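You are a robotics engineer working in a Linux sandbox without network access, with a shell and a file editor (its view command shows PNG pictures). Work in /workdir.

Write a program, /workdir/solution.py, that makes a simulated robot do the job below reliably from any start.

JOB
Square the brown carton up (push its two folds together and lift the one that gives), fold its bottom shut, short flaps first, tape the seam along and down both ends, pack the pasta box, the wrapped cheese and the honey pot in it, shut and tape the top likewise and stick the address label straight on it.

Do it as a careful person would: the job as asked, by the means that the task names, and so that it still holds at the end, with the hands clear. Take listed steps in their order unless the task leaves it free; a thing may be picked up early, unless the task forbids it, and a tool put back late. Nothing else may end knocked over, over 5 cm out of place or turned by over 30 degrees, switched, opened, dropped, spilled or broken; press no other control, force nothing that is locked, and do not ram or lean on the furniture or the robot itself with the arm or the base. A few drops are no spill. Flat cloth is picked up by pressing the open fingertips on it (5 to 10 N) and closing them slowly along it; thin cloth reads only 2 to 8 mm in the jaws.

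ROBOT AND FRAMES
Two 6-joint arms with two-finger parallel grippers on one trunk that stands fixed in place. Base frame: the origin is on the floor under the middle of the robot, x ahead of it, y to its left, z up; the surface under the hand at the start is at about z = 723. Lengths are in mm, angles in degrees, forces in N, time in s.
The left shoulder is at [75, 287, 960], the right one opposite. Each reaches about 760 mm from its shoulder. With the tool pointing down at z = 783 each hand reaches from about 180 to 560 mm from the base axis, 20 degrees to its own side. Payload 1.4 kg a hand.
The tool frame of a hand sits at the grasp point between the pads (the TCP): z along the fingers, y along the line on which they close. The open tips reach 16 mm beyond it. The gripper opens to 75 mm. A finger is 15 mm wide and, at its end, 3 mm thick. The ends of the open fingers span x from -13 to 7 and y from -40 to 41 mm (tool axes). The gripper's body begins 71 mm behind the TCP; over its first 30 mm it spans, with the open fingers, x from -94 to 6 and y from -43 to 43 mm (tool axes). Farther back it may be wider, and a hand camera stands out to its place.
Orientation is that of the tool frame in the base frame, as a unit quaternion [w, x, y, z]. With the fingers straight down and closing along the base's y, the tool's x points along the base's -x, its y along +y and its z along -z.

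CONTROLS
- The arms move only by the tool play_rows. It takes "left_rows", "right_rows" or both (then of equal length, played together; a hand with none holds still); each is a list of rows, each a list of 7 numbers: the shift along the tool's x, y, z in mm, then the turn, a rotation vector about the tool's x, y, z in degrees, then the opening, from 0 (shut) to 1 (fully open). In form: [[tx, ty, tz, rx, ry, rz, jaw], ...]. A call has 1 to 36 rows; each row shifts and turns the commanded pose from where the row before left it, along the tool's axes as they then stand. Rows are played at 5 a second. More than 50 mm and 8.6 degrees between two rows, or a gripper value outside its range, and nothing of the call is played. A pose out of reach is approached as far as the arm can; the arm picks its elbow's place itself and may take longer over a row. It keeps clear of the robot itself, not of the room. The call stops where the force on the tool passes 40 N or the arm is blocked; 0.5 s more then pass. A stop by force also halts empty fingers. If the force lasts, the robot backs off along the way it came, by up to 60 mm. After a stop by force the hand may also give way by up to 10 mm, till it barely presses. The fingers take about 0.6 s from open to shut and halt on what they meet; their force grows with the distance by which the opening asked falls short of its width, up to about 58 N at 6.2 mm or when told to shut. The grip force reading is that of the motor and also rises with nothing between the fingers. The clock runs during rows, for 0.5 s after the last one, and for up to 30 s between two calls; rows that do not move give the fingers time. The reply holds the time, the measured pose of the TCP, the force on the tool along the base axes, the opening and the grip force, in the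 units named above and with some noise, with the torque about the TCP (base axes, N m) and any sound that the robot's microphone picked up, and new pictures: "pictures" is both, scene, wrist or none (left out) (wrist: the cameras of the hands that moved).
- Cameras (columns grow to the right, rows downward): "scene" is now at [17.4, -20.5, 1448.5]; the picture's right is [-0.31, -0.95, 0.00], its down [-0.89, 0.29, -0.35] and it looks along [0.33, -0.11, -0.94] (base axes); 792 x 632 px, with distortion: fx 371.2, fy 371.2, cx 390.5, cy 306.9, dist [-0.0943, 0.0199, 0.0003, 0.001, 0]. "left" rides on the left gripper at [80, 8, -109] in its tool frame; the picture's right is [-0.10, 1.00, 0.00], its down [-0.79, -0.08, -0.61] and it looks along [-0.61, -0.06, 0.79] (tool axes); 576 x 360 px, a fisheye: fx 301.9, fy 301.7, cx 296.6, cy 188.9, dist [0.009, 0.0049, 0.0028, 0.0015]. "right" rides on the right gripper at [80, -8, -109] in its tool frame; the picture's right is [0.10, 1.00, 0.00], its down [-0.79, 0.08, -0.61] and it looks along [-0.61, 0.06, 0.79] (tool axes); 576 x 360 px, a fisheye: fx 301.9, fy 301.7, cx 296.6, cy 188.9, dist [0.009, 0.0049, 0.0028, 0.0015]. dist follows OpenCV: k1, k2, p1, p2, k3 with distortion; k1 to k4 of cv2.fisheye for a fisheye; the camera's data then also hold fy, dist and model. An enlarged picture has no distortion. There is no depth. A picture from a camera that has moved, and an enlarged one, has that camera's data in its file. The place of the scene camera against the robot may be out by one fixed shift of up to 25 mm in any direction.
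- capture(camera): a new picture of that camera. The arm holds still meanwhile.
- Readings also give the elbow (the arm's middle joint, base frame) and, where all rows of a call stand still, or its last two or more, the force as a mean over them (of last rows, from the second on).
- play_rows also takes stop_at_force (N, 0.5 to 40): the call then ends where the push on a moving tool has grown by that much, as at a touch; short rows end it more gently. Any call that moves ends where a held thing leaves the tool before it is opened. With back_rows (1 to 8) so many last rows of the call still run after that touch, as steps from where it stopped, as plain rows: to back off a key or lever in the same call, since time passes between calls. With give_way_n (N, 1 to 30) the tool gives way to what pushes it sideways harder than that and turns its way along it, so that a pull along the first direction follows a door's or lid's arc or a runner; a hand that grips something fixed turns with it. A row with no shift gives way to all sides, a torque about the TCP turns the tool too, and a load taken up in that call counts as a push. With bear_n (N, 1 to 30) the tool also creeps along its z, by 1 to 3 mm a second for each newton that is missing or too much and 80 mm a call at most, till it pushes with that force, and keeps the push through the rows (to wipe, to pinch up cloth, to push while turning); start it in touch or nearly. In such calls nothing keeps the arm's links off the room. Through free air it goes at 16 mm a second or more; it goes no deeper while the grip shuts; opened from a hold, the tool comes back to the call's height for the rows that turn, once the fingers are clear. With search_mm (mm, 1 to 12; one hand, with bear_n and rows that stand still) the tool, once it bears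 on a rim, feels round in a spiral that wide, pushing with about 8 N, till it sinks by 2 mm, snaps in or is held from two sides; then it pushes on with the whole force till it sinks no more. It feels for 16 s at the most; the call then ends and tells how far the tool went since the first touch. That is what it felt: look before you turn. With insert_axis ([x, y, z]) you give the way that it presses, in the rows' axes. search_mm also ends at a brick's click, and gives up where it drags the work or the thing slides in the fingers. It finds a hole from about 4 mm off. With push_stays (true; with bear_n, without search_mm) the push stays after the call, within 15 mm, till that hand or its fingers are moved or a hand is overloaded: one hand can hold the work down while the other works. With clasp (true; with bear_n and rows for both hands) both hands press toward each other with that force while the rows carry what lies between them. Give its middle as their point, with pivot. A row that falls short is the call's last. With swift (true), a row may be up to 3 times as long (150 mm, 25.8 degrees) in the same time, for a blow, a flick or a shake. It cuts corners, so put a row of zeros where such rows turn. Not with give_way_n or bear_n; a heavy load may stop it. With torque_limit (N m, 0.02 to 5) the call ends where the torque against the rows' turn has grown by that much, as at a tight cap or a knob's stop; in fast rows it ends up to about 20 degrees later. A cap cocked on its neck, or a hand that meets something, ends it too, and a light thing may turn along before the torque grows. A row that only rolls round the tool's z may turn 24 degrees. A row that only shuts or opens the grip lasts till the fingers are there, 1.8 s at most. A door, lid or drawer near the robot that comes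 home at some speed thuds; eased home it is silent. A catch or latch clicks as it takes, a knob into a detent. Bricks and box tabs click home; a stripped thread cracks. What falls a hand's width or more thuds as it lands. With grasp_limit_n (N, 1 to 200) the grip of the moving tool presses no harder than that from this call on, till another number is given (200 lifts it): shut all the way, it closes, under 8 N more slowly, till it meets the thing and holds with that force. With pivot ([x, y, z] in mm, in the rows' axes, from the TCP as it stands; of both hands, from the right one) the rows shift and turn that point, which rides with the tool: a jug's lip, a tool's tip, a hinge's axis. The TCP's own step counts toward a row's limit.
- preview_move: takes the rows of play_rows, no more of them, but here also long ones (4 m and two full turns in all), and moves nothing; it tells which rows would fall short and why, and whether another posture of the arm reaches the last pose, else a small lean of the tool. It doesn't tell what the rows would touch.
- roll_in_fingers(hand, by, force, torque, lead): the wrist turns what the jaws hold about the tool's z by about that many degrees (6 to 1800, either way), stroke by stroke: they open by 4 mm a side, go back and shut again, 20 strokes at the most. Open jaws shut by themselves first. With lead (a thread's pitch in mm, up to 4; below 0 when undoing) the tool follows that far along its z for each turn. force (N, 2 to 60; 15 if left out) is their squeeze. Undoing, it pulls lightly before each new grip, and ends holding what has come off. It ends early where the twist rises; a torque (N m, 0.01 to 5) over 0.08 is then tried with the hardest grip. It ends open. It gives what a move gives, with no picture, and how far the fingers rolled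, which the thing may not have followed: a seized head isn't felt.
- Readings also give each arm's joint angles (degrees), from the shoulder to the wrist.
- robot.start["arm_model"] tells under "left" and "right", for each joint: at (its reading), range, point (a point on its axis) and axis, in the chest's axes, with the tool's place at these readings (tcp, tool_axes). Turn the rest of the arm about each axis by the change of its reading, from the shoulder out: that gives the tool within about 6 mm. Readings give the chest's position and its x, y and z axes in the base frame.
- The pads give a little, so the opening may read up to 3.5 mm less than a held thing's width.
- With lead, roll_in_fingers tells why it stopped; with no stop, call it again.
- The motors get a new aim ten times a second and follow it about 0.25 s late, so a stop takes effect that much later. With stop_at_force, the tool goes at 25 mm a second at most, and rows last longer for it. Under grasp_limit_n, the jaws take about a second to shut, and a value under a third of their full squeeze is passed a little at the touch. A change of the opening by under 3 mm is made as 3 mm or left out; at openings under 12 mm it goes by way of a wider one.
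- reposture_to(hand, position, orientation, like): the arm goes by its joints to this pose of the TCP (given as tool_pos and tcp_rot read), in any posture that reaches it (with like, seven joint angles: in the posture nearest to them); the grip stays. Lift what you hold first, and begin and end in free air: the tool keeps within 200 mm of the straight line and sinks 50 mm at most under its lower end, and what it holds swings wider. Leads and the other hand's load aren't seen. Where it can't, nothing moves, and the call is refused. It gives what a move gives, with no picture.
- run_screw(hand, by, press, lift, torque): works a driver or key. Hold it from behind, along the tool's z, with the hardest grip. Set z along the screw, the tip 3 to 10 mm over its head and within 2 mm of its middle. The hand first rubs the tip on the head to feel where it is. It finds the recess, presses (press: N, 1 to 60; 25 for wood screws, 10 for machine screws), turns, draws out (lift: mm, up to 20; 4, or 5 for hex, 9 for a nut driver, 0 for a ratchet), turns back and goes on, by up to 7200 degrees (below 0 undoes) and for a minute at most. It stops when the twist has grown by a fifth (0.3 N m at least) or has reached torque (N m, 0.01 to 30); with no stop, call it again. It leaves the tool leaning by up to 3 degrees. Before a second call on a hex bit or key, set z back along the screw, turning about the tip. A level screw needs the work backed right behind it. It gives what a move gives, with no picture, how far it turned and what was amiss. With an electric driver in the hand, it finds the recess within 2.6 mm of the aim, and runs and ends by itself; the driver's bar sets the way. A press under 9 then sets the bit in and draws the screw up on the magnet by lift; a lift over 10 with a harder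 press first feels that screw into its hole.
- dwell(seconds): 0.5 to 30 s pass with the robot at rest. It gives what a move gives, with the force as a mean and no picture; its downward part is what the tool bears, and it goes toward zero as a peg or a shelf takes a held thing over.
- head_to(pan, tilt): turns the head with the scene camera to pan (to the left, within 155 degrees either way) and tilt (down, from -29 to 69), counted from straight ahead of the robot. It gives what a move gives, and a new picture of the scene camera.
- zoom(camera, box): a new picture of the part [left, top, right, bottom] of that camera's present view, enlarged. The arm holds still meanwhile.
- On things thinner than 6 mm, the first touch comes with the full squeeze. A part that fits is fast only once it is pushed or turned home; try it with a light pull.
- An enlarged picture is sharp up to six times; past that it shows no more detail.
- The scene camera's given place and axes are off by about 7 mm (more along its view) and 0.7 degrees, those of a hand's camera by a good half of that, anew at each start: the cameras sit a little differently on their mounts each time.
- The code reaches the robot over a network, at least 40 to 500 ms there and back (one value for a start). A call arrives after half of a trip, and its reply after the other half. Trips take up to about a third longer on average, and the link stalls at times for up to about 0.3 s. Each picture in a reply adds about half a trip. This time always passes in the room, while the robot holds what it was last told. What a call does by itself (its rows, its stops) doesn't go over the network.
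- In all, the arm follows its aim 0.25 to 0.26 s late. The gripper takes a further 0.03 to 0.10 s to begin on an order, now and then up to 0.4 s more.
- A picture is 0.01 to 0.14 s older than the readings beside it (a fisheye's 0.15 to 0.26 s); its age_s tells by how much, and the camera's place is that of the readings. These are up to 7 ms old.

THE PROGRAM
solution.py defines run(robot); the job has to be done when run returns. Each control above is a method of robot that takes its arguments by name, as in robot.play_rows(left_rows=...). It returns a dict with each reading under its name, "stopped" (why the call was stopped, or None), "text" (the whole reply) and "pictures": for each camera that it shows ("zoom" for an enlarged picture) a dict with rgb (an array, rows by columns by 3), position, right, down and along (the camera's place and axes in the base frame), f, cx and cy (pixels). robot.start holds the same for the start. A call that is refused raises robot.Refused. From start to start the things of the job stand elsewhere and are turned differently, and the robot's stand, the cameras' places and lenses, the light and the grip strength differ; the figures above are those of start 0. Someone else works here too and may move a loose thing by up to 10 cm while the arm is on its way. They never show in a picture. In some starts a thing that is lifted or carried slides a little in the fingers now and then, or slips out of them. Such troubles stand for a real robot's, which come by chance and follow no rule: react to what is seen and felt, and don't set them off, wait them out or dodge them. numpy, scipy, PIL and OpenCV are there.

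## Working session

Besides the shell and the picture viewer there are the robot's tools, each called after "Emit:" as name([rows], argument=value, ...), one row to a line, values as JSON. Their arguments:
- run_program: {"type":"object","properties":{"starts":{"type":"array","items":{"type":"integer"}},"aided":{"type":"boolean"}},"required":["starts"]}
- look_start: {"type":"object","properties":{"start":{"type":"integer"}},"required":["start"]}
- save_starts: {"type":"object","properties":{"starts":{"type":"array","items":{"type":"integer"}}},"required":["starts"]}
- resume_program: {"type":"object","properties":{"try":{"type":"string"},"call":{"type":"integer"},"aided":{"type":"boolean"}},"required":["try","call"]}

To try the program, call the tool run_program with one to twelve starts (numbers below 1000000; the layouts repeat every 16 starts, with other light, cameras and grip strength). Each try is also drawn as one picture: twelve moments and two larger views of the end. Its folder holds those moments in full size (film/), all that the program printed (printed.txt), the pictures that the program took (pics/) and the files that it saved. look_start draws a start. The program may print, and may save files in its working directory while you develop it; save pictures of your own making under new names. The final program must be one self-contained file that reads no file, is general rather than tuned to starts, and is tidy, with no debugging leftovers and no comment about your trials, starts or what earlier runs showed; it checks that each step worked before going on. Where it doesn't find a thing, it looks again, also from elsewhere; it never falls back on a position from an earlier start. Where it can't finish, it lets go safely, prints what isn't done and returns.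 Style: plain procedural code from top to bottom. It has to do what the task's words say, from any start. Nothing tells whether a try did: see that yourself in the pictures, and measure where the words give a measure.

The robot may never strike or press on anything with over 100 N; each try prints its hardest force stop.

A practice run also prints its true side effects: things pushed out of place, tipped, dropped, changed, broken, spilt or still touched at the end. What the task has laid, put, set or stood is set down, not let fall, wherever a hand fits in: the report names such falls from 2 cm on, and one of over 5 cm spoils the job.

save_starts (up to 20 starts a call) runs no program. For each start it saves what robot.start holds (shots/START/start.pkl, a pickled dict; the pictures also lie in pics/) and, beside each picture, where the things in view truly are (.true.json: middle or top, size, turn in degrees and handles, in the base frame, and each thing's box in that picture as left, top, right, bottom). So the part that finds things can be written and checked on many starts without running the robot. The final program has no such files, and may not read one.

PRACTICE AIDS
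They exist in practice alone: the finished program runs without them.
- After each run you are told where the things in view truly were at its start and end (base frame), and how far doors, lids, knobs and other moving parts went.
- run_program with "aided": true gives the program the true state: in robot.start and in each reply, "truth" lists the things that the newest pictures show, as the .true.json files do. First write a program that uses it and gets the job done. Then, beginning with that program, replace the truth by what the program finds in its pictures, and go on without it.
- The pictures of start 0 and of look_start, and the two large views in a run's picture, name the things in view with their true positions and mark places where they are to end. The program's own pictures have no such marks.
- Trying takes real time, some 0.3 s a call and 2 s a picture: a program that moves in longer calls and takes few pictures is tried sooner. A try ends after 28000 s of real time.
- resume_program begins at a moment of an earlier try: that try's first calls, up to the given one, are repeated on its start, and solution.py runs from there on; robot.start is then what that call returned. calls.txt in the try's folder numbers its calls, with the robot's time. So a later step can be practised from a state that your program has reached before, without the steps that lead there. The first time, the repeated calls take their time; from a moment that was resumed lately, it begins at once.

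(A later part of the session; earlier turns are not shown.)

```bash
cd /workdir && cat src/l_pack.py
```

```text
# ---------------------------------------------------------------- packing

FLOOR = 10 - HEIGHT / 2 - BOARD / 2
# For each of the goods: its hand, its size, its weight, how hard and how far below its top it is gripped,
# the hand's pitches, its place in the carton (along and across), and the roll that keeps the hand off the wall there.
GOODS = {"pasta box": {"hand": "left", "size": vec(110, 52, 60), "weight": 2.0, "grip": 14, "depth": 8,
                       "pitches": (12, 18, 6, 0), "slot": (24, -34), "roll": 12},
         "wrapped cheese": {"hand": "left", "size": vec(100, 50, 40), "weight": 1.5, "grip": 6, "depth": 7,
                            "pitches": (10, 5, 0, -5), "slot": (-2, 20), "roll": 0},
         "honey pot": {"hand": "right", "size": vec(52, 52, 63), "weight": 1.5, "grip": 15, "depth": 16,
                       "pitches": (46, 40), "slot": (86, 22), "roll": 0}}


def spread_flaps():
    """Bends the long flaps outward, out of the hands' way."""
    def finger(hand, side, angle):
        axes = pointing(hand, 15, np.interp(angle, (-60, 0), (14, 8)), 0, yaw_of(carton))
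        return flap_way(carton, side, angle, 62, axes, np.interp(angle, (-30, 0), (4, 0)), sense=-1)

    sides = {"left": LEFT, "right": RIGHT}
    for _ in range(3):
        carton = WORLD["carton"]
        for hand, side in sides.items():
            travel(hand, shifted(finger(hand, side, 17), 50 * Z), rest=0)
        check_place()
        settle(*SIDE, within=3)
        move({hand: [finger(hand, side, angle) for angle in (17, 0, -15, -30, -45, -58)] for hand, side in sides.items()}, mm=12)
        #D tell('spread', off('left'), off('right'))
        wait(10)
        move({hand: [shifted(finger(hand, side, angle), up * Z, push=0 * Z) for angle, up in ((-40, 0), (-10, 5), (-10, 60))]
              for hand, side in sides.items()}, mm=15)
        if look_at_carton({**carton, "upper": vec(0, 0, -30, -30)}, flaps=(4, 4, 15, 15))["upper"][2:].max() < -20:
            return
    raise Trouble("the long flaps do not stay apart")


def grasp_way(name, thing, yaw, pitch, roll):
    goods = GOODS[name]
    return way(thing["place"] + Z * (goods["size"][2] - goods["depth"]), pointing(goods["hand"], pitch, roll, 0, yaw), JAW_SPAN, TCP)


def best_grasp(name, thing):
    """The heading, pitch and roll that give the hand most room at a thing."""
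    def worth(choice):
        grasp = grasp_way(name, thing, *choice)
        return ease(GOODS[name]["hand"], [grasp, drawn_back(grasp, 65, 15)], solids) - abs(choice[2]) / 8

    (length, width, _), solids = GOODS[name]["size"], surroundings(but=name) + carton_solids()
    yaws = sorted(thing["yaw"] + vec(-180, 0, 180) if length > width else np.arange(-105, 46, 15), key=abs)
    rolls = (0, 8, -8, 16, -16, 24, -24)
    return choose([(yaw, pitch, roll) for roll in rolls for pitch in GOODS[name]["pitches"] for yaw in yaws], worth, 5)


def nudge_clear(name, thing, worth):
    """Pushes a thing along the table, if that gives the hand more room at it; tells whether it did."""
    hand, size = GOODS[name]["hand"], GOODS[name]["size"]
    solids = surroundings(but=name) + carton_solids()

    def ways(face, distance, spin, pitch):
        ahead, back = turn(Z * (thing["yaw"] + 90 * face)) @ X, size[face % 2] / 2
        axes = pointing(hand, pitch, yaw=wrapped(heading(ahead) + spin))
        return [way(thing["place"] + ahead * (along - back) + Z * up, axes, 0)
                for along, up in ((-28, 100), (-28, 16), (distance - 8, 16), (distance - 28, 24), (distance - 28, 100))]

    def gain(push):
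        shift = turn(Z * (thing["yaw"] + 90 * push[0])) @ X * push[1]
        points = placed(name, thing["place"] + shift, thing["axes"])[0]
        if gap_to_solids(np.column_stack([points, np.zeros(len(points))]), solids) < 5 or points[:, 0].min() < WORLD["mat"][0] - 180:
            return -np.inf
        return min(best_grasp(name, {**thing, "place": thing["place"] + shift})[1], 2 + stance_for(push)[1]) - worth

    def stance_for(push):
        return choose(list(itertools.product((90, -90, 0, 180), (0, 15, -15))), lambda stance: ease(hand, ways(*push, *stance), solids), 4)

    push, value = choose([(face, distance) for distance in (35, 60, 90) for face in range(4)], gain, 5 - worth)
    #D print('  nudge', push, value)
    if value < 3:
        return False
    path = ways(*push, *stance_for(push)[0])
    travel(hand, path[0], rest=1.2)
    if confirmed(hand, name):
        settle(hand, within=2)
        move({hand: path[1:]}, mm=9)
    return True


def close_on(name, grasp, slack):
    """Closes the fingers on one of the goods; gives it as it lies between them, or nothing if it is not caught."""
    hand, over = GOODS[name]["hand"], drawn_back(grasp, 65, 15)
    travel(hand, over, rest=1.2)
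    thing = confirmed(hand, name)
    if not thing:
        return None
    grasp = shifted(grasp, thing["place"] - WORLD["things"][name]["place"])
    move({hand: [drawn_back(grasp, 25, 12)]}, mm=12, rest=0.4)
    settle(hand, within=1.5)
    if confirmed(hand, name):
        move({hand: [grasp]}, mm=8, rest=0.4)
        #D print('  down', off(hand))
        if lag(hand)[2] < 6 and norm(lag(hand)) < 11:
            settle(hand, within=2)
            move({hand: [aim(hand, jaw=0)]}, grasp_limit_n=GOODS[name]["grip"], rest=1.2)
        #D tell('grip', read_gap(hand), off(hand), LINK['reading'][hand + '_finger_force'])
        if abs(read_gap(hand) - GOODS[name]["size"][1] + 1) < slack:
            return thing
        WORLD["fallen"].add(name)
        move({hand: [aim(hand, jaw=JAW_SPAN)]}, rest=0.8)
    move({hand: [over]}, mm=12)
    return None


def lift(name, foot, own, home):
    """Notes the pose that one of the goods has in the hand, and where it can be set down; then lifts it."""
    hand, (length, _, height) = GOODS[name]["hand"], GOODS[name]["size"]
    balls = np.array([(x, 0, z, 27) for x in np.linspace(-1, 1, 4) * (length / 2 - 22) for z in (22, height - 22)])
    ARM[hand]["load"] = {"name": name, "weight": GOODS[name]["weight"], "middle": foot + own @ Z * height / 2,
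                         "balls": carried(balls, foot, own), "pose": (foot, own)}
    WORLD["homes"][name] = {**WORLD["things"].pop(name), **home}
    lifts = [[aim(hand, aside + up * Z) for up in (8, 45, 80)] for aside in (0 * X, -15 * X, 15 * X, -15 * Y, 15 * Y)]
    move({hand: [aim(hand, 8 * Z)] + choose(lifts, lambda path: ease(hand, path, surroundings()), 3)[0]}, mm=10, rest=0.4)


def raise_pot(name, pot):
    """Stands the lying pot up: the hand takes it pitched one way, and sets it down pitched the other way."""
    def grasp(place, pitch, yaw):
        return way(place, pointing(hand, pitch, yaw=yaw), JAW_SPAN, TCP)

    def worth(point):
        return ease(hand, [point, drawn_back(point, 65, 15)], surroundings(but=name) + carton_solids())

    hand, spot = GOODS[name]["hand"], vec(*WORLD["homes"].get(name, pot)["place"][:2], TABLE_Z)
    takes = {pitch: grasp(pot["place"] + pot["axes"] @ vec(8, 0, 29), pitch, pot["yaw"] + 180 * (pitch > 0))
             for pitch in (46, -35, 35, -25, 25, -17, -10)}
    pitch = choose(takes, lambda pitch: worth(takes[pitch]), 3)[0]
    down = choose([grasp(spot + 42 * Z, np.clip(pitch - 90 * np.sign(pitch), -42, 56), yaw) for yaw in range(-180, 180, 20)], worth, 15)[0]
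    #D print('  upright', pot['yaw'], pitch, worth(takes[pitch]), worth(down))
    pot = close_on(name, takes[pitch], 5)
    if pot:
        foot = takes[pitch]["axes"].T @ (pot["place"] + pot["axes"] @ vec(-31.5, 0, 26) - where(hand, TCP))
        own = takes[pitch]["axes"].T @ pot["axes"] @ turn(Y * 90)
        axes = down["axes"] @ own
        lift(name, foot, own, {"place": spot + 22 * norm(axes[2, :2]) * Z, "axes": axes, "solids": placed(name, spot, np.eye(3))[2]})
        put_back(hand)
    WORLD["fallen"].add(name)


def pick_up(name):
    """Takes one of the goods from the table; tells whether it is in the hand."""
    hand, thing = GOODS[name]["hand"], find_thing(name)
    if thing["shape"] != name:
        raise_pot(name, thing)
        return False
    (yaw, pitch, roll), worth = best_grasp(name, thing)
    #D print('  grasp', name, yaw, pitch, roll, worth)
    if worth < 2 and nudge_clear(name, thing, worth):
        return False
    if worth < -4:
        raise Trouble(f"the fingers find no room at the {name}")
    thing = close_on(name, grasp_way(name, thing, yaw, pitch, roll), 5 + abs(roll) / 3)
    if thing:
        own = pointing(hand, pitch).T
        lift(name, own @ (turn(-Z * yaw) @ (thing["place"] - where(hand, TCP)) * (1, 0, 1)), own, {"axes": turn(Z * yaw)})
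        ARM[hand]["load"]["up"] = own @ Z
        #D held(name, 'lifted')
    return bool(thing)


def slot_way(name, up=0, back=0):
    """The hand with one of the goods over its place on the carton's floor. The thing may tilt a little for the hand's sake."""
    goods, carton = GOODS[name], WORLD["carton"]
    foot, own = ARM[goods["hand"]]["load"]["pose"]
    pitch, aloft = np.clip(goods["pitches"][0] - np.degrees(np.arcsin(own[2, 0])), -8, 8), np.interp(up, (70, 185), (0, 14))
    tilt = turn(-X * SIDE[goods["hand"]] * (goods["roll"] + aloft)) @ turn(-Y * (pitch + aloft / 2))
    place = vec(*goods["slot"], FLOOR) + vec(-back, 0, up + np.abs(tilt[2, :2]) @ goods["size"][:2] / 2)
    return way(carton["middle"] + carton["axes"] @ place, carton["axes"] @ tilt @ own.T, 0, foot)


def put_in(name):
    hand, back = GOODS[name]["hand"], max(GOODS[name]["slot"][0] - 60, 0)
    travel(hand, slot_way(name, 185, back))
    track_carton(WORLD["carton"])
    #D held(name, 'aloft')
    path = [slot_way(name, 185, back), slot_way(name, 100, back), slot_way(name, 70)]
    move({hand: path[1:]}, mm=14, rest=0.4)
    settle(hand, within=1.5)
    #D held(name, 'over')
    move({hand: [slot_way(name, 12)]}, mm=9, rest=0.4)
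    #D held(name, 'near')
    if norm(lag(hand)) < 6:
        settle(hand, within=2.5)
    move({hand: [slot_way(name, -1)]}, mm=4, rest=0.4)
    ARM[hand]["load"], jaw = None, GOODS[name]["size"][1] + 9
    move({hand: [aim(hand)]}, rest=0.2)
    #D tell('low', off(hand), force(hand), read_gap(hand), in_carton(name))
    move({hand: [aim(hand, jaw=jaw)]}, rest=0.8)
    move({hand: [{**point, "jaw": jaw} for point in path[::-1]]}, mm=14)


def seen_inside(name):
    """One of the goods as it lies in the carton, or nothing if it isn't seen near its place there."""
    carton = look_at_carton(flaps=(4, 4, 6, 6))
    slot = carton["middle"] + carton["axes"] @ vec(*GOODS[name]["slot"], FLOOR)
    yaws = yaw_of(carton) + np.arange(-18, 19, 6) if len(ZONES[name][2]) > 1 else [0]
    thing = locate(scene_picture(slot + 50 * Z, 140), name, slot, 36, yaws, 4, slot[2], boards(carton).values())
    #D print('  inside', name, (thing['place'] - carton['middle']) @ carton['axes'], thing['yaw'] - yaw_of(carton), '%.2f %.2f' % (thing['share'], thing['colour']), thing['count'], in_carton(name)); shot('in', slot, 170)
    return thing if likeness(thing) > 0.5 else None


def push_to_wall(pasta):
    """Slides the pasta box against the right wall, which leaves room for the fingers beside it."""
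    carton = WORLD["carton"]
    along, across, _ = (pasta["place"] - carton["middle"]) @ carton["axes"]

    def finger(across, up, newtons=0):
        place = carton["middle"] + carton["axes"] @ vec(np.clip(along, 12, 32), across, FLOOR + up)
        return way(place, pointing("left", 12, 14, 0, yaw_of(carton)), 0, vec(-1, -3, 16), -newtons * carton["axes"][:, 1])

    travel("left", finger(across + 44, 190))
    move({"left": [finger(across + 44, 18)]}, mm=16, rest=0.4)
    move({"left": [finger(-27, 18, 2)]}, mm=6, rest=0.4)
    #D tell('pushed', off('left'), in_carton('pasta box'))
    move({"left": [finger(-8, 25), finger(0, 190)]}, mm=16)


def pack_one(name):
    thing = seen_inside(name) if name in WORLD["fallen"] else None
    for _ in range(6):
        if not thing and pick_up(name):
            put_in(name)
            thing = seen_inside(name)
        if thing:
            return thing
    raise Trouble(f"the {name} does not get into the carton")


def pack():
    if WORLD["carton"]["upper"][2:].max() > -20:
        spread_flaps()
    for name in GOODS:
        if name not in WORLD["placed"]:
            thing = pack_one(name)
            WORLD["placed"].append(name)
            if name == "pasta box":
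                push_to_wall(thing)
```

```bash
cd /workdir && for d in runs/119_start*; do echo == $d; grep -h "lifted \[\|LOSS\|lost \[\|grasp wrapped\|nudge\|  grip" $d/log.txt | cut -c1-70; done | grep -v "^LOSS" | tail -75; cat src/x12* dev/x12* 2>/dev/null | head -60
```

```text
== runs/119_start134
  grip #79 51.3 [ 0. -1.  1.] 11.1 | [376. -46. 730.] yaw -83 wall 2 B
  grasp wrapped cheese 88.7 10 0 28.3
  grip #102 50.1 [ 0. -0. -1.] 5.9 | [377. -46. 730.] yaw -83 wall 2 B
    lifted [ 6.  2. 12.] tilt 0 gap 50.1 6.1 z 831 t 244
  grasp wrapped cheese 89.0 10 0 28.2
  grip #131 50.1 [-0.  1. -1.] 6.2 | [377. -46. 730.] yaw -83 wall 2 B
    lifted [ 6.  2. 12.] tilt 0 gap 50.1 5.9 z 831 t 311
  grasp wrapped cheese 89.0 10 0 28.3
  grip #159 50.1 [ 1.  1. -0.] 5.8 | [377. -46. 730.] yaw -83 wall 2 B
    lifted [ 6.  2. 14.] tilt 0 gap 50.1 7.1 z 833 t 377
  grasp wrapped cheese 89.3 10 0 28.0
  grip #187 50.1 [ 1. -0. -1.] 6.5 | [377. -46. 730.] yaw -83 wall 2 B
    lifted [ 5.  2. 14.] tilt 0 gap 50.1 6.6 z 831 t 442
  grasp wrapped cheese 89.1 10 0 28.2
  grip #218 50.1 [1. 2. 0.] 5.8 | [377. -46. 730.] yaw -83 wall 2 B 0 
    lifted [ 7.  2. 14.] tilt 0 gap 50.1 6.5 z 832 t 513
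== runs/119_start144
  grip #83 51.1 [-2.  0. -0.] 13.5 | [ 355. -115.  730.] yaw -90 wall 
  grasp wrapped cheese 33.1 -5 -24 -0.9
  nudge (3, 35) 6.1
  grasp wrapped cheese 31.4 -5 -8 6.9
  grip #114 52.2 [ 1. -0. -0.] 8.6 | [ 355. -115.  730.] yaw -90 wall 
    lifted [-0.  0. 19.] tilt 4 gap 50.8 6.3 z 830 t 237
  grasp wrapped cheese 31.5 -5 -8 6.7
  grip #143 52.4 [ 2.  0. -0.] 6.5 | [ 355. -115.  730.] yaw -90 wall 
    lifted [ 0.  0. 19.] tilt 2 gap 51.3 6.5 z 831 t 291
  grasp wrapped cheese 31.4 -5 -8 7.1
  grip #175 52.2 [ 1. -1. -2.] 7.2 | [ 355. -115.  730.] yaw -90 wall 
    lifted [-2.  0. 22.] tilt 2 gap 50.8 6.2 z 830 t 349
  grasp wrapped cheese 30.8 -5 -8 7.6
  grip #206 52.4 [ 1. -1. -0.] 8.0 | [ 355. -115.  730.] yaw -90 wall 
    lost [-10.  -7.  71.] tilt 0 gap 0.0 32.0 z 812 t 408
  grasp wrapped cheese 29.9 -5 0 6.0
  grasp wrapped cheese 27.7 -5 -24 4.3
  grip #239 59.1 [ 1. -0. -1.] 6.0 | [ 355. -115.  730.] yaw -90 wall 
    lifted [ -7. -15.  93.] tilt 0 gap 0.0 10.5 z 832 t 466
== runs/119_start160
  grip #79 51.2 [-1. -0.  0.] 14.0 | [ 355. -115.  730.] yaw -90 wall 
  grasp wrapped cheese 33.4 -5 -24 0.7
  nudge (3, 35) 4.3
  grasp wrapped cheese 32.4 -5 -8 5.9
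  grip #110 52.2 [-0. -0. -1.] 9.4 | [ 355. -115.  730.] yaw -90 wall 
    lifted [-0. -0. 18.] tilt 5 gap 50.6 7.0 z 832 t 219
  grasp wrapped cheese 32.8 -5 -8 5.3
  grip #138 52.5 [-0. -1. -1.] 6.0 | [ 355. -115.  730.] yaw -90 wall 
    lost [-6. -7. 56.] tilt 0 gap 0.0 25.9 z 797 t 270
  grasp wrapped cheese 33.1 -5 -8 6.0
  grip #158 52.3 [-1. -1.  0.] 5.3 | [ 355. -115.  730.] yaw -90 wall 
    lost [-7. -6. 46.] tilt 0 gap 0.0 21.2 z 787 t 302
  grasp wrapped cheese 33.4 -5 -8 7.0
  grip #179 52.2 [ 0. -1. -1.] 5.7 | [ 355. -115.  730.] yaw -90 wall 
    lost [-7. -7. 50.] tilt 0 gap 0.0 29.1 z 791 t 336
  grasp wrapped cheese 33.6 -5 0 5.3
  grip #200 49.9 [-0. -0. -1.] 6.9 | [ 355. -115.  730.] yaw -90 wall 
    lifted [-1.  0. 13.] tilt 0 gap 49.9 6.4 z 831 t 367
== runs/119_start32
  grip #79 51.0 [-0.  1. -1.] 14.3 | [ 355. -115.  730.] yaw -90 wall 
  grasp wrapped cheese 32.9 -5 -24 0.9
  nudge (3, 35) 4.2
  grasp wrapped cheese 32.2 -5 -8 6.0
  grip #112 52.4 [-0.  0. -0.] 6.2 | [ 355. -115.  730.] yaw -90 wall 
    lost [-8. -8. 59.] tilt 0 gap 0.0 26.5 z 800 t 223
  grasp wrapped cheese 32.4 -5 -8 7.6
  grip #133 52.4 [-2.  1. -1.] 10.2 | [ 355. -115.  730.] yaw -90 wall
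    lost [-7. -6. 52.] tilt 0 gap 0.0 33.4 z 793 t 256
  grasp wrapped cheese 32.1 -5 0 6.7
  grip #154 50.0 [-2.  2. -1.] 5.9 | [ 355. -115.  730.] yaw -90 wall 
    lifted [-0.  1. 12.] tilt 1 gap 50.0 6.4 z 831 t 288
  grasp wrapped cheese 31.8 -5 0 7.1
  grip #182 50.0 [ 1.  0. -0.] 5.7 | [ 355. -115.  730.] yaw -90 wall 
    lifted [ 2.  1. 13.] tilt 1 gap 50.0 6.4 z 831 t 337
  grasp wrapped cheese 31.6 -5 0 7.2
  grip #210 50.0 [-1.  1. -0.] 6.0 | [ 355. -115.  730.] yaw -90 wall 
    lifted [-0.  2. 12.] tilt 1 gap 50.0 6.2 z 831 t 386
def brief(tag,name='wrapped cheese'):
    h=GOODS[name]['hand']; refresh(); e=TRUTH[name]; p,R=pose_of(h)
    print('   ',tag,(R.T@(vec(*e['centre'])-p)).round(),'tilt',e.get('tilt'),'gap',read_gap(h),LINK['reading'][h+'_finger_force'],'z',round(p[2]),'t',round(LINK['reading']['clock']))
def probe():
    name='pasta box'
    if name not in WORLD['placed']:
        while not pick_up(name): pass
        home=WORLD['homes'][name]; place=vec(330,-20,737); WORLD['homes'][name]={**home,'place':place,'axes':np.eye(3),'solids':placed(name,place,np.eye(3))[2]}
        put_back('left'); WORLD['placed'].append(name)
    name='wrapped cheese'
    for k in range(5):
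        try:
            if not any(pick_up(name) for _ in range(5)): break
            brief('lifted')
            foot,own=ARM['left']['load']['pose']
            travel('left',way(vec(410,60,926),turn(Z*10)@turn(-X*14)@turn(-Y*7)@own.T,0,foot)); brief('aloft')
            wait(4); brief('waited')
            put_back('left')
        except Trouble as t:
            print('LOSS',t); brief('lost'); let_go()
```

```bash
cd /workdir && grep -h "  grasp " runs/1[01]*/log.txt | awk '{ if ($2=="wrapped") {n="cheese"; r=$6; p=$5} else if ($2=="pasta") {n="pasta"; r=$6;p=$5} else {n="pot"; r=$6;p=$5}; print n, "pitch", p, "roll", r}' | sort | uniq -c
```

```text
      5 cheese pitch -5 roll -16
     10 cheese pitch -5 roll -24
     13 cheese pitch -5 roll -8
     14 cheese pitch -5 roll 0
     73 cheese pitch 10 roll 0
     12 pasta pitch 0 roll -16
      2 pasta pitch 0 roll 0
      1 pasta pitch 12 roll -8
     70 pasta pitch 12 roll 0
      1 pasta pitch 12 roll 24
      4 pasta pitch 12 roll 8
      4 pasta pitch 18 roll -8
      2 pot pitch 40 roll -24
    103 pot pitch 46 roll 0
```

```bash
cd /workdir && for d in runs/1[01]*; do if [ -f $d/log.txt ]; then grep -h -A4 "  grasp pasta" $d/log.txt | awk -v d=$d '/grasp pasta/{r=$6; show=(r!=0)} show{print d, substr($0,1,90)}'; fi; done | grep -v "^--" | head -100; cat src/b_motion.py | sed -n 1,400p | grep -n "def ease" -A32
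```

```text
runs/102_start13   grasp pasta box -93.1 0 -16 1.3
runs/102_start13   saw pasta b 0 [478. 285.] 87 err [ 7. -1.] -1 0.81 0.34 111
runs/102_start13      shift [-0.  -0.2  0. ]
runs/102_start13   grip #320 57.3 [-0. -1. -1.] 13.3 | [407.  28. 776.] yaw 16 wall 90 B 98 99 91 91 T 0 0 
runs/102_start13   saw pasta b 1 [480. 285.] 87 err [ 7. -1.] -0 0.73 0.72 111
runs/102_start13   grasp pasta box 266.7 0 -16 0.6
runs/102_start13   saw pasta b 0 [480. 285.] 87 err [ 7. -1.] -0 0.80 0.36 111
runs/102_start13      shift [ 0.1 -0.1  0. ]
runs/102_start13   grip #338 22.8 [26. -0.  9.] 10.6 | [407.  28. 776.] yaw 16 wall 90 B 98 99 91 91 T 0 0 
runs/102_start13   saw pasta b 1 [529. 330.] 83 err [ 9. -1.] -1 0.75 0.73 111
runs/102_start13   grasp pasta box -96.9 18 -8 -10.4
runs/102_start13   saw pasta b 0 [529. 329.] 83 err [ 9. -2.] -1 0.71 0.29 77
runs/102_start13      shift [-0.1 -1.4  0. ]
runs/102_start13   TEXT 349 stopped in row 7 (left hand): the force on the tool passed its limit at 43 N (t
runs/102_start13 RETRY pack 349 stopped in row 7 (left hand): the force on the tool passed its limit at 43 
runs/102_start13 --
runs/102_start13   grasp pasta box -96.9 18 -8 -10.4
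runs/102_start13   saw pasta b 0 [528. 329.] 83 err [ 8. -2.] -1 0.71 0.29 76
runs/102_start13      shift [-0.2 -1.7  0. ]
runs/102_start13   TEXT 367 stopped in row 7 (left hand): the force on the tool passed its limit at 42 N (t
runs/102_start13 RETRY pack 367 stopped in row 7 (left hand): the force on the tool passed its limit at 42 
runs/102_start13 --
runs/102_start13   grasp pasta box -96.9 18 -8 -10.4
runs/102_start13   saw pasta b 0 [529. 329.] 83 err [ 9. -2.] -1 0.70 0.30 75
runs/102_start13      shift [-0.  -1.2  0. ]
runs/102_start13   TEXT 383 stopped in row 7 (left hand): the force on the tool passed its limit at 46 N (t
runs/102_start13 RETRY pack 383 stopped in row 7 (left hand): the force on the tool passed its limit at 46 
runs/102_start13 --
runs/102_start13   grasp pasta box -96.8 18 -8 -10.4
runs/102_start13   saw pasta b 0 [529. 329.] 83 err [ 9. -2.] -1 0.74 0.28 77
runs/102_start13      shift [ 0.  -1.7  0. ]
runs/102_start13   TEXT 399 stopped in row 7 (left hand): the force on the tool passed its limit at 46 N (t
runs/102_start13 RETRY pack 399 stopped in row 7 (left hand): the force on the tool passed its limit at 46 
runs/102_start3   grasp pasta box 104.6 12 8 17.7
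runs/102_start3   saw pasta b 0 [574. 412.] -75 err [ 3. -4.] -1 0.89 0.49 110
runs/102_start3      shift [-1.5  0.7  0. ]
runs/102_start3   grip #347 53.8 [ 0. -0. -1.] 13.3 | [426.  29. 776.] yaw 18 wall 92 B 95 96 90 90 T 1 -1
runs/102_start3   held lifted #350 in hand [-1.  3. 26.] model [ 4.  0. 21.] tilt 6 [ 2.  0. -4.] 51.8 ('t
runs/104_start45   grasp pasta box -93.2 0 -16 1.2
runs/104_start45   nudge (2, 35) 3.4
runs/104_start45   saw pasta b 0 [477. 284.] 87 err [ 6. -2.] -1 0.75 0.58 111
runs/104_start45      shift [-1.7  0.   0. ]
runs/104_start45   saw pasta b 1 [483. 263.] -90 err [ 8. -3.] -1 0.82 0.68 111
runs/104_start45   grasp pasta box -90.0 0 -16 -0.8
runs/104_start45   nudge (2, 90) 3.1
runs/104_start45   saw pasta b 0 [483. 267.] -90 err [8. 1.] -1 0.45 -0.06 13
runs/104_start45      shift [0.3 3.3 0. ]
runs/104_start45   saw pasta b 1 [483. 263.] -90 err [ 8. -3.] -1 0.82 0.69 111
runs/104_start45   grasp pasta box -90.0 0 -16 -0.8
runs/104_start45   nudge (2, 90) 3.2
runs/104_start45   saw pasta b 0 [486. 278.] -90 err [11. 12.] -1 0.61 -0.02 10
runs/104_start45      shift [ 2.9 15.   0. ]
runs/104_start45   saw pasta b 1 [491. 347.] -88 err [ 9. -2.] -1 0.83 0.77 111
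runs/107_start51   grasp pasta box 104.5 12 8 18.0
runs/107_start51   saw pasta b 0 [576. 410.] -76 err [ 4. -5.] -2 0.80 0.55 99
runs/107_start51      shift [-0.6  1.   0. ]
runs/107_start51   down [-0.  0.  1.]
runs/107_start51   grip #350 53.6 [-0.  0.  0.] 10.1 | [423.  36. 776.] yaw 18 wall 92 B 95 96 90 90 T 1 -1
runs/107_start56   grasp pasta box -6.8 12 24 5.1
runs/107_start56   saw pasta b 0 [436. 390.] -7 err [11. -5.] -0 0.83 0.51 111
runs/107_start56      shift [-0.8 -0.3  0. ]
runs/107_start56   down [1. 1. 0.]
runs/107_start56   grip #332 60.4 [ 2.  1. -0.] 10.6 | [415.  38. 776.] yaw 13 wall 91 B 96 100 91 91 T 1 1
runs/107_start61   grasp pasta box -93.1 0 -16 1.4
runs/107_start61   nudge (2, 35) 3.5
runs/107_start61   saw pasta b 0 [478. 285.] 87 err [ 7. -1.] -1 0.66 0.40 111
runs/107_start61      shift [ 0.2 -0.3  0. ]
runs/107_start61   saw pasta b 1 [483. 265.] 90 err [ 7. -1.] -1 0.69 0.77 111
runs/107_start61   grasp pasta box -89.6 0 -16 -1.1
runs/107_start61   nudge (0, 90) 2.7
runs/107_start61   saw pasta b 0 [483. 266.] 91 err [ 7. -0.] -0 0.66 0.34 112
runs/107_start61      shift [0.1 0.5 0. ]
runs/107_start61   down [-4.  1.  2.]
runs/109_start67   grasp pasta box 104.9 12 8 17.6
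runs/109_start67   saw pasta b 0 [577. 409.] -76 err [ 5. -6.] -2 0.88 0.51 104
runs/109_start67      shift [-0.1  1.1  0. ]
runs/109_start67   saw pasta b 0 [576. 411.] -75 err [ 4. -4.] -1 0.92 0.45 111
runs/109_start67      shift [-1.1  3.2  0. ]
runs/109_start77   grasp pasta box -92.9 0 -16 1.3
runs/109_start77   nudge (0, 35) 3.5
runs/109_start77   saw pasta b 0 [475. 288.] -93 err [4. 2.] -1 0.77 0.61 111
runs/109_start77      shift [-1.8  0.8  0. ]
runs/109_start77   saw pasta b 1 [480. 267.] -90 err [5. 1.] -0 0.78 0.77 111
runs/109_start77   grasp pasta box -90.5 0 -16 -0.5
runs/109_start77   nudge (2, 90) 2.9
runs/109_start77   saw pasta b 0 [481. 267.] -90 err [6. 1.] -0 0.80 0.49 111
runs/109_start77      shift [ 0.4 -0.4  0. ]
runs/109_start77   saw pasta b 0 [481. 268.] -90 err [6. 2.] -0 0.79 0.42 111
runs/113_start3   grasp pasta box 104.6 12 8 17.5
runs/113_start3   saw pasta b 0 [573. 412.] -75 err [ 2. -4.] -1 0.90 0.48 112
runs/113_start3      shift [-2.2  0.9  0. ]
runs/113_start3   saw pasta b 0 [573. 414.] -75 err [ 2. -2.] -1 0.89 0.43 89
runs/113_start3      shift [-2.9  3.2  0. ]
runs/116_start122   grasp pasta box -45.1 12 -8 14.8
runs/116_start122   saw pasta b 0 [589. 422.] -45 err [10. -3.] -1 0.91 0.57 76
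runs/116_start122      shift [ 1.9 -0.4  0. ]
runs/116_start122   saw pasta b 0 [589. 422.] -45 err [10. -3.] -1 0.87 0.39 79
runs/116_start122      shift [ 1.9 -0.6  0. ]
runs/116_start125   grasp pasta box 267.1 0 -16 1.4
runs/116_start125   nudge (2, 35) 3.5
234:def ease(hand, points, solids=None):
235-    """How well the way points suit an arm: its spare degrees, or half its room (mm) if that is less."""
236-    least = np.inf
237-    for point in points:
238-        least = min(least, spare(hand, led_joints(hand, point)))
239-        if solids and least > -10:
240-            least = min(least, gap_to_solids(body_balls(hand, joints_at(hand, point), point["jaw"] or 0), solids) / 2)
241-    return least
242-
243-
244-def choose(choices, worth, enough=7):
245-    """The first of the choices that is worth enough, or else the best."""
246-    best, most = None, -np.inf
247-    for choice in choices:
248-        value = worth(choice)
249-        if value > most:
250-            best, most = choice, value
251-        if most >= enough:
252-            break
253-    return best, most
254-
255-
256-def room_for(hand, jaw):
257-    """A function that tells how much room (mm) the arm has at given joint angles."""
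258-    solids, other = obstacles(), OTHER[hand]
259-    other_arm = body_balls(other, read_joints(other), read_gap(other))
260-
261-    def room(q):
262-        balls = body_balls(hand, q, jaw)
263-        return min(gap_to_solids(balls, solids), gap_to_balls(balls, other_arm) - 15, 20 + 4 * spare(hand, q))
264-    return room
265-
266-
```

Emit:
look_start(start=160)

```text
clock: 0.0
left_tool_pos: [314.3, 112.4, 991.0]
left_tcp_rot: [0.001, 0.005, 1.0, -0.005]
left_ft_force: [-1.2, -0.2, -0.5]
left_wrist_torque: [-0.03, 0.01, -0.06]
left_finger_gap: 75.0
left_finger_force: 0.0
left_joint angles: [32.0, 17.5, 0.0, 81.8, 80.3, 89.5, 31.4]
left_elbow: [144.0, 247.0, 1212.1]
right_tool_pos: [293.6, -160.3, 1023.2]
right_tcp_rot: [0.003, -0.004, 1.0, 0.004]
right_ft_force: [-0.1, 0.1, -0.4]
right_wrist_torque: [0.02, 0.03, -0.01]
right_finger_gap: 75.0
right_finger_force: 0.1
right_joint angles: [26.6, 8.8, 0.0, 85.1, 85.6, 89.7, 26.2]
right_elbow: [113.9, -272.8, 1221.1]
chest position: [-0.1, 0.0, 960.1]
chest axes: [[1.0, -0.0004, 0.0], [0.0004, 1.0, 0.0], [0.0, 0.0, 1.0]]
head pan, tilt: [-13.5, 67.4]
pictures: runs/120_start160/pics/000_scene.png, runs/120_start160/pics/000_right.png, runs/120_start160/pics/000_left.png
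```

View /workdir/runs/120_start160/pics/000_scene.png

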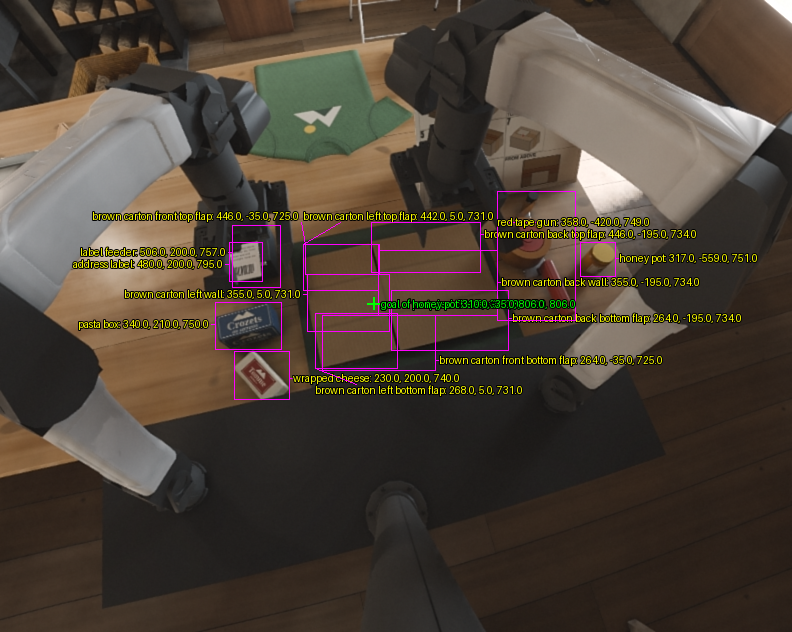

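```bash
cd /workdir && cat src/b_motion.py; cat dev/new.py dev/m.py | head -120
```

```text
# ---------------------------------------------------------------- moving

LINK = {"robot": None, "reading": None, "heard": []}
WORLD = {"scene": (np.eye(3), np.zeros(3)), "mat": vec(420, 0, MAT_Z), "carton": None, "things": {}, "homes": {},
         "placed": [], "fallen": set(), "pan": None, "laid": np.inf}
ARM = {hand: {} for hand in SIDE}
MOST_LEAD = 108.0


def call(name, **arguments):
    """Uses one of the robot's controls, and keeps its readings and what it heard."""
    try:
        reply = getattr(LINK["robot"], name)(**arguments)
    except LINK["robot"].Refused as refusal:
        raise Trouble(f"{name} was refused: {refusal}")
    if "left_tool_pos" in reply:
        LINK["reading"] = reply
    for line in reply["text"].splitlines():
        if line.startswith("heard:"):
            LINK["heard"] += [sound.strip() for sound in line[6:].split(",")]
    return reply


def read_pose(hand):
    w, x, y, z = LINK["reading"][hand + "_tcp_rot"]
    return vec(*LINK["reading"][hand + "_tool_pos"]), Rotation.from_quat([x, y, z, w]).as_matrix()


def read_joints(hand):
    return joints_for(hand, *read_pose(hand))


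def read_gap(hand):
    return LINK["reading"][hand + "_finger_gap"]


def true_pose(hand, q, errors=None):
    """Where the tool is when the joints read q. Errors: six of the joints, then shift and tilt of the root."""
    errors = ARM[hand]["errors"] if errors is None else errors
    place, axes = chain(hand, q + errors[:6])[:2]
    tilt = turn(vec(*errors[9:11], 0))
    return ROOT[hand] + errors[6:9] + tilt @ (place - ROOT[hand]), tilt @ axes


def pose_of(hand):
    return true_pose(hand, read_joints(hand))


def where(hand, at=TIP):
    place, axes = pose_of(hand)
    return place + axes @ at


def way(place, axes, jaw=None, at=TIP, push=np.zeros(3)):
    """A way point: the tool's point `at` is at the place and pushes with a force; the jaws' gap is in mm."""
    return {"place": place, "axes": axes, "jaw": jaw, "at": at, "push": push}


def shifted(point, shift=np.zeros(3), **changes):
    return {**point, "place": point["place"] + shift, **changes}


def aim(hand, shift=np.zeros(3), **changes):
    """The way point that the hand was last sent to, with changes."""
    return shifted(ARM[hand]["aim"], shift, **changes)


def joints_at(hand, point):
    """What the joints read at a way point."""
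    errors = ARM[hand]["errors"]
    untilt = turn(vec(*errors[9:11], 0)).T
    place = point["place"] - point["axes"] @ point["at"] - ROOT[hand] - errors[6:9]
    return joints_for(hand, ROOT[hand] + untilt @ place, untilt @ point["axes"]) - errors[:6]


def way_at(hand, q, jaw, at=TIP):
    place, axes = true_pose(hand, q)
    return way(place + axes @ at, axes, jaw, at)


def led_joints(hand, point):
    """The joint angles that bring the soft arm to a way point: they lead by what each joint bears, as far as the robot allows."""
    q, load = joints_at(hand, point), ARM[hand]["load"]
    torque = levers(hand, q, point["at"]) @ point["push"]
    if load:
        torque += levers(hand, q, load["middle"]) @ Z * load["weight"]
    give = torque / 1000 / STIFFNESS
    return q + np.degrees(give) * MOST_LEAD / max(norm(give @ levers(hand, q, TCP)), MOST_LEAD)


def command_for(hand, point):
    """The joint angles to ask for; where the wrist is at a limit, the point keeps its place and the tool leans."""
    wanted = led_joints(hand, point) + ARM[hand]["trim"]
    q = np.clip(wanted, LOWEST + 0.7, HIGHEST - 0.7)
    lever = levers(hand, q, point["at"])
    q[:3] += np.linalg.lstsq(lever[:3].T, (wanted - q) @ lever, rcond=0.05)[0]
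    return q


def take_over(hand):
    """Goes on from where the hand is, as the robot does at the start and after a stop."""
    arm = ARM[hand]
    arm.update(sent=read_pose(hand), aim=way_at(hand, read_joints(hand), arm["aim"]["jaw"], arm["aim"]["at"]), adrift=True)


def fall_short(hand, mm, deg):
    """Goes on from the nearest pose in reach, as the robot does; it lies by so much from the pose asked for."""
    place, axes = ARM[hand]["sent"]
    near_place, near_axes = chain(hand, read_joints(hand) + command_for(hand, aim(hand)) - joints_at(hand, aim(hand)))[:2]
    ARM[hand].update(sent=(place + mm * unit(near_place - place), axes @ turn(deg * unit(turn_of(axes.T @ near_axes)))), adrift=True)


def fall_in(hand):
    """Rows are relative, so after a stop the robot's aim is known only roughly. This sets it anew, where the robot allows."""
    place, axes = ARM[hand]["sent"]
    with contextlib.suppress(Trouble):
        call("reposture_to", hand=hand, position=place.tolist(), orientation=np.roll(Rotation.from_matrix(axes).as_quat(), 1).tolist(),
             like=LINK["reading"][hand + "_joint angles"])
        ARM[hand]["adrift"] = False


def rows_for(paths):
    """Rows for lists of way points. Each comes with the number of its point and the poses that it asks for."""
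    poses = {hand: ARM[hand]["sent"] for hand in paths}
    for index, points in enumerate(zip(*paths.values())):
        goals = {hand: chain(hand, command_for(hand, point))[:2] for hand, point in zip(paths, points)}
        steps = {hand: (goals[hand][0] - place, turn_of(axes.T @ goals[hand][1])) for hand, (place, axes) in poses.items()}
        parts = int(max(max(norm(shift) / 48, norm(twist) / 8.3) for shift, twist in steps.values())) + 1
        for _ in range(parts):
            row = {}
            for (hand, (shift, twist)), point in zip(steps.items(), points):
                place, axes = poses[hand]
                row[hand] = [*map(float, axes.T @ shift / parts), *map(float, twist / parts), float(np.clip(point["jaw"] / JAW_SPAN, 0, 1))]
                poses = {**poses, hand: (place + shift / parts, axes @ turn(twist / parts))}
            yield row, index, poses


def play(paths, rest=0, **options):
    """Plays lists of way points, one a row, for one hand or both, and waits for `rest` seconds.

    It passes over a point that is just out of reach, and goes on if a thing has only shifted in the fingers.
    """
    paths = {hand: points + points[-1:] * round(5 * rest) for hand, points in paths.items()}
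    while all(paths.values()):
        rows = list(itertools.islice(rows_for(paths), 36))
        reply = call("play_rows", **{hand + "_rows": [row[hand] for row, _, _ in rows] for hand in paths}, **options)
        loose = re.search(r"row (\d+) \((left|right) hand\): the held thing left", reply["text"])
        short = re.findall(r"(left|right) hand out of reach, [^:]*: row (\d+) .*?short by ([\d.]+) mm and ([\d.]+)", reply["text"])
        _, done, poses = rows[min(int(loose[1] if loose else short[0][1] if short else 36), len(rows)) - 1]
        for hand in paths:
            ARM[hand].update(sent=poses[hand], aim=paths[hand][done])
            if reply["stopped"]:
                take_over(hand)
        for hand, _, mm, deg in [] if reply["stopped"] else short:
            fall_short(hand, float(mm), float(deg))
        if loose:
            wait(1.5)
            if read_gap(loose[2]) < 0.3:
                raise Slip(f"the {loose[2]} hand has lost its hold")
        elif reply["stopped"] or any(float(one[2]) > 20 for one in short):
            raise Trouble(reply["stopped"] or "a pose was out of reach")
        for hand in paths:
            ARM[hand]["aim"] = paths[hand][done]
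        passed = not loose and bool(short or len(rows) < 36)
        paths = {hand: points[done + passed:] for hand, points in paths.items()}


def move(paths, mm=20, deg=5, **options):
    """Moves one hand or both straight through their way points, by at most mm and deg a row."""
    last = {hand: ARM[hand]["aim"] for hand in paths}
    fine = {hand: [] for hand in paths}
    for together in zip(*paths.values()):
        legs = {}
        for hand, b in zip(paths, together):
            a = last[hand]
            a = shifted(a, a["axes"] @ (b["at"] - a["at"]), at=b["at"])
            last[hand] = b = {**b, "jaw": a["jaw"] if b["jaw"] is None else b["jaw"]}
            legs[hand] = a, b, turn_of(a["axes"].T @ b["axes"])
        count = max(max((norm(b["place"] - a["place"]) + 2 * norm(b["push"] - a["push"])) / mm, norm(twist) / deg)
                    for a, b, twist in legs.values())
        for t in np.linspace(0, 1, int(count + 2 - 1e-6) if count > 1 else 2)[1:]:
            for hand, (a, b, twist) in legs.items():
                blend = {key: a[key] + (b[key] - a[key]) * t for key in ("place", "jaw", "push")}
                fine[hand].append({**b, **blend, "axes": a["axes"] @ turn(twist * t)})
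    play(fine, **options)


def wait(seconds):
    while seconds > 0:
        call("dwell", seconds=float(np.clip(seconds, 0.5, 30)))
        seconds -= 30


def lag(hand):
    """How far a hand is from its aim."""
    return where(hand, aim(hand)["at"]) - aim(hand)["place"]


def settle(*hands, within=1.0):
    """Brings free hands to their aim: what the joints fall short by is added to the command."""
    for _ in range(4):
        if all(norm(lag(hand)) < within for hand in hands):
            return
        for hand in hands:
            short = joints_at(hand, aim(hand)) - read_joints(hand)
            ARM[hand]["trim"] = np.clip(ARM[hand]["trim"] + 0.8 * short, -6, 6)
        play({hand: [aim(hand)] for hand in hands}, rest=0.6)


def body_balls(hand, q, jaw, loaded=True):
    """Balls that fill the hand, what it holds and the arm."""
    own = [hand_balls(hand, jaw)] + ([ARM[hand]["load"]["balls"]] if loaded and ARM[hand]["load"] else [])
    return np.vstack([carried(np.vstack(own), *true_pose(hand, q)), arm_balls(hand, q)])


def surroundings(but=None):
    """The things beside the mat as solids; whatever stands behind the mat counts as one wall that leans back."""
    x, y, _ = WORLD["mat"]
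    solids = [block((near + back, -700, 0), (1200, left, top)) for back, top in ((0, 850), (30, 1000))
              for near, left in ((max(x + 180, 605), min(y, x - 410) + 10), (x + 180, y - 100))]
    return solids + [solid for name, thing in WORLD["things"].items() if name != but for solid in thing["solids"]]


def carton_solids():
    return list(boards(WORLD["carton"]).values()) if WORLD["carton"] else []


def obstacles():
    """All that a hand on its way keeps clear of. Till the things are found, the table counts as higher."""
    table = block((WORLD["mat"][0] - 185, -700, 0), (1200, 900, MAT_Z if WORLD["things"] else 800))
    return [table, HEAD] + surroundings() + carton_solids()


def ease(hand, points, solids=None):
    """How well the way points suit an arm: its spare degrees, or half its room (mm) if that is less."""
    least = np.inf
    for point in points:
        least = min(least, spare(hand, led_joints(hand, point)))
        if solids and least > -10:
            least = min(least, gap_to_solids(body_balls(hand, joints_at(hand, point), point["jaw"] or 0), solids) / 2)
    return least


def choose(choices, worth, enough=7):
    """The first of the choices that is worth enough, or else the best."""
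    best, most = None, -np.inf
    for choice in choices:
        value = worth(choice)
        if value > most:
            best, most = choice, value
        if most >= enough:
            break
    return best, most


def room_for(hand, jaw):
    """A function that tells how much room (mm) the arm has at given joint angles."""
    solids, other = obstacles(), OTHER[hand]
    other_arm = body_balls(other, read_joints(other), read_gap(other))

    def room(q):
        balls = body_balls(hand, q, jaw)
        return min(gap_to_solids(balls, solids), gap_to_balls(balls, other_arm) - 15, 20 + 4 * spare(hand, q))
    return room


def route(hand, corners, pace):
    """Joint angles, one set a row, that ease from corner to corner."""
    path = []
    for a, b in zip(corners, corners[1:]):
        poses = [chain(hand, q)[:2] for q in np.linspace(a, b, 5)]
        length = sum(max(norm(p1 - p0) / 36, norm(turn_of(r0.T @ r1)) / 6.5) for (p0, r0), (p1, r1) in zip(poses, poses[1:]))
        t = np.linspace(0, 1, int(1.25 * length / pace) + 3)[1:]
        path += list(a + np.outer(t - 0.3 * np.sin(2 * np.pi * t) / (2 * np.pi), b - a))
    return path


def travel(hand, point, rest=0.6):
    """Takes a hand through free air to a way point, round whatever stands between."""
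    jaw = aim(hand)["jaw"] if point["jaw"] is None else point["jaw"]
    start, end = (np.clip(joints_at(hand, p), LOWEST, HIGHEST) for p in (aim(hand), point))
    room = room_for(hand, max(jaw, read_gap(hand)))
    ends = [(chain(hand, q)[0], room(q)) for q in (start, end)]
    load = ARM[hand]["load"]

    def lack(q):
        place, axes = chain(hand, q)[:2]
        wanted = min(22, *(there - 3 + 0.15 * norm(place - end_place) for end_place, there in ends))
        lean = np.degrees(np.arccos(np.clip(axes[2] @ load["up"], -1, 1))) - 40 if load and "up" in load else 0
        return max(wanted - room(q), lean)

    dice = np.random.default_rng(0)
    best, least = None, np.inf
    for attempt in range(600):
        stops = np.linspace(start, end, 2 + (attempt > 0) + (attempt > 150))
        stops[1:-1] += dice.normal(size=stops[1:-1].shape) * min(6 + attempt / 5, 30)
        path = route(hand, stops, 0.65 if load else 1)
        worst = 0
        for k in dice.permutation(len(path)):
            worst = max(worst, lack(path[k]))
            if worst >= least:
                break
        if worst < least:
            best, least = path, worst
        if least <= 0:
            break
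    if least > 15:
        raise Trouble(f"the {hand} arm finds no way")
    ARM[hand]["trim"], middle = np.zeros(6), len(best) // 2
    path = [way_at(hand, q, jaw) for q in best[:-1]] + [{**point, "jaw": jaw}]
    if ARM[hand]["adrift"]:
        play({hand: path[:middle]})
        fall_in(hand)
        path = path[middle:]
    play({hand: path}, rest=rest)


def park(*hands):
    """Takes the hands out to the sides, clear of the scene camera's view."""
    for hand in hands or SIDE:
        point = way(vec(330, 520 * SIDE[hand], 1000), pointing(hand, 10, yaw=35 * SIDE[hand]))
        if norm(aim(hand)["place"] - point["place"]) > 60:
            travel(hand, point, rest=0)


def above(point, up):
    """A way point above another; close to the robot it lies a little ahead, too."""
    return shifted(point, up * Z + X * np.clip(380 - (point["place"] - point["axes"] @ point["at"])[0], 0, 25))


def put_back(hand):
    """Sets what a hand holds down where it was taken."""
    name, (origin, own) = ARM[hand]["load"]["name"], ARM[hand]["load"]["pose"]
    home = WORLD["homes"][name]
    spots = [way(home["place"] + ahead * X, home["axes"] @ own.T, 0, origin) for ahead in (0, 8, 16)]
    lying = choose(spots, lambda point: ease(hand, [point]), -1)[0]
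    travel(hand, above(lying, 110))
    move({hand: [shifted(lying, 16 * Z)]}, mm=12, rest=0.6)
    if norm(lag(hand)) < 12:
        settle(hand, within=2)
    move({hand: [lying]}, mm=4)
    ARM[hand]["load"], WORLD["things"][name] = None, home
    WORLD["fallen"].discard(name)
    move({hand: [aim(hand)]}, rest=0.4)
    #D print('  down', off(hand), force(hand))
    move({hand: [aim(hand, jaw=min(read_gap(hand) + 33, JAW_SPAN))]}, rest=0.6)
    move({hand: [aim(hand, 50 * Z), above(aim(hand), 110)]}, mm=15)
"offline: loads the new sources"
import glob,json,pickle,sys,time,os
for _f in sorted(glob.glob('/workdir/src/[a-y]_*.py')): exec(compile(open(_f).read(),_f,'exec'))
np.set_printoptions(precision=1,suppress=True,linewidth=220)
def raw(f):
    c=json.load(open(f[:-4]+'.json')); c['rgb']=cv2.imread(f)[:,:,::-1].copy(); return c
def blank():
    for h in SIDE: ARM[h].update(errors=np.zeros(17),trim=np.zeros(6),load=None)
    WORLD['scene']=(np.eye(3),np.zeros(3))
def set_reading(**poses):
    r=LINK['reading']=LINK['reading'] or {}
    for h,(p,R,g) in poses.items():
        x,y,z,w=Rotation.from_matrix(R).as_quat(); r.update({h+'_tool_pos':list(p),h+'_tcp_rot':[w,x,y,z],h+'_finger_gap':g})
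def parked(): set_reading(**{h:(vec(330,520*s,1010),pointing(h,10,yaw=35*s),75) for h,s in SIDE.items()})
def rgb_of(pic): return (255*(np.clip(np.exp(pic['light'])-12,0,255)/255)**0.7).astype(np.uint8)
def overlay(pic,pts,solids=(),size=400,pad=30,mark=True):
    seen=in_view(pic,pts,solids); uv=project(pic,pts); ok=uv[seen] if seen.sum()>3 else uv; lo,hi=ok.min(0)-pad,ok.max(0)+pad; c=(lo+hi)/2; s=size/(hi-lo).max()
    im=cv2.warpAffine(rgb_of(pic),np.array([[s,0,size/2-s*c[0]],[0,s,size/2-s*c[1]]]),(size,size),flags=cv2.INTER_AREA)
    for u,v in (uv[seen]-c)*s+size/2:
        if mark: cv2.circle(im,(int(u*8),int(v*8)),8,(255,255,0),-1,cv2.LINE_AA,3)
    return im
def sheet(ims,cols=4,labels=None):
    for i,l in enumerate(labels or []): cv2.putText(ims[i],str(l),(3,13),0,0.45,(0,255,255))
    ims=list(ims)+[ims[0]*0]*(-len(ims)%cols)
    cv2.imwrite('/workdir/pics/m.png',np.vstack([np.hstack(ims[i:i+cols]) for i in range(0,len(ims),cols)])[:,:,::-1])
MATS={0:(360,-115),1:(410,-65),2:(510,35),3:(510,85),4:(410,-65),5:(410,-15),6:(410,-15),7:(410,-15),8:(510,35),9:(510,85),10:(460,-15),11:(410,85),12:(510,-15),13:(460,-15),14:(410,-15),15:(410,35)}
def layout(st): return pickle.load(open(f'/workdir/runs/06{4+st//8}_start{st}/D.pkl','rb'))['truth']
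def true_flat(TR):
    g=lambda k:vec(*TR[k]['pivot']); yaw=heading(g('back top flap')+g('back bottom flap')-g('left top flap')-g('left bottom flap'))+90; v=turn(Z*yaw)@Y
    C=((g('back top flap')+g('back bottom flap'))/2+vec(*TR['back wall']['centre']))/2+v*80; D=((g('left top flap')+g('left bottom flap'))/2+vec(*TR['left wall']['centre']))/2-v*120
    return vec(*((C+D)/2)[:2],MAT_Z),yaw
blank()
NAMES={'pasta box':'pasta box','wrapped cheese':'wrapped cheese','honey pot':'honey pot','tape gun':'red tape gun','label':'address label'}
def true_things(TR):
    o={}
    for n,t in NAMES.items():
        e=TR[t]; P=vec(*(e['handles'][0] if 'gun' in n else e['centre'])[:2],720); yaw=e['yaw']+(90 if n=='label' else 0); A=turn(Z*yaw)
        o[n]=dict(place=P,axes=A,yaw=yaw,solids=placed(n,P,A)[2],share=0.8,colour=0.8,count=99)
    return o
#!/usr/bin/env python3
"m.py try pattern [cols] [width]: montage into /workdir/pics/m.png"
import sys,glob,os
from PIL import Image,ImageDraw
d=sorted(glob.glob(f'/workdir/runs/{sys.argv[1]}'))+sorted(glob.glob(f'/workdir/runs/{sys.argv[1]}*')); d=d[0]
fs=[f for p in sys.argv[2].split(',') for f in sorted(glob.glob(d+'/'+p))]
cols=int(sys.argv[3]) if len(sys.argv)>3 else 3; w=int(sys.argv[4]) if len(sys.argv)>4 else 500
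if not fs: Image.new('RGB',(20,20)).save('/workdir/pics/m.png'); print('none'); sys.exit()
ims=[Image.open(f).convert('RGB') for f in fs]; ims=[i.resize((w,int(i.height*w/i.width)),Image.LANCZOS) for i in ims]
g=float(os.environ.get('G',0.75)); ims=[i.point(lambda v:int(255*(v/255)**g)) for i in ims]
rows=[ims[i:i+cols] for i in range(0,len(ims),cols)]; H=sum(max(i.height for i in r) for r in rows)
o=Image.new('RGB',(cols*w,H)); y=0; k=0
for r in rows:
    for j,i in enumerate(r):
        o.paste(i,(j*w,y)); ImageDraw.Draw(o).text((j*w+3,y+3),os.path.basename(fs[k])[:-4],fill=(255,255,0)); k+=1
    y+=max(i.height for i in r)
o.save('/workdir/pics/m.png'); print(len(fs),o.size)
```

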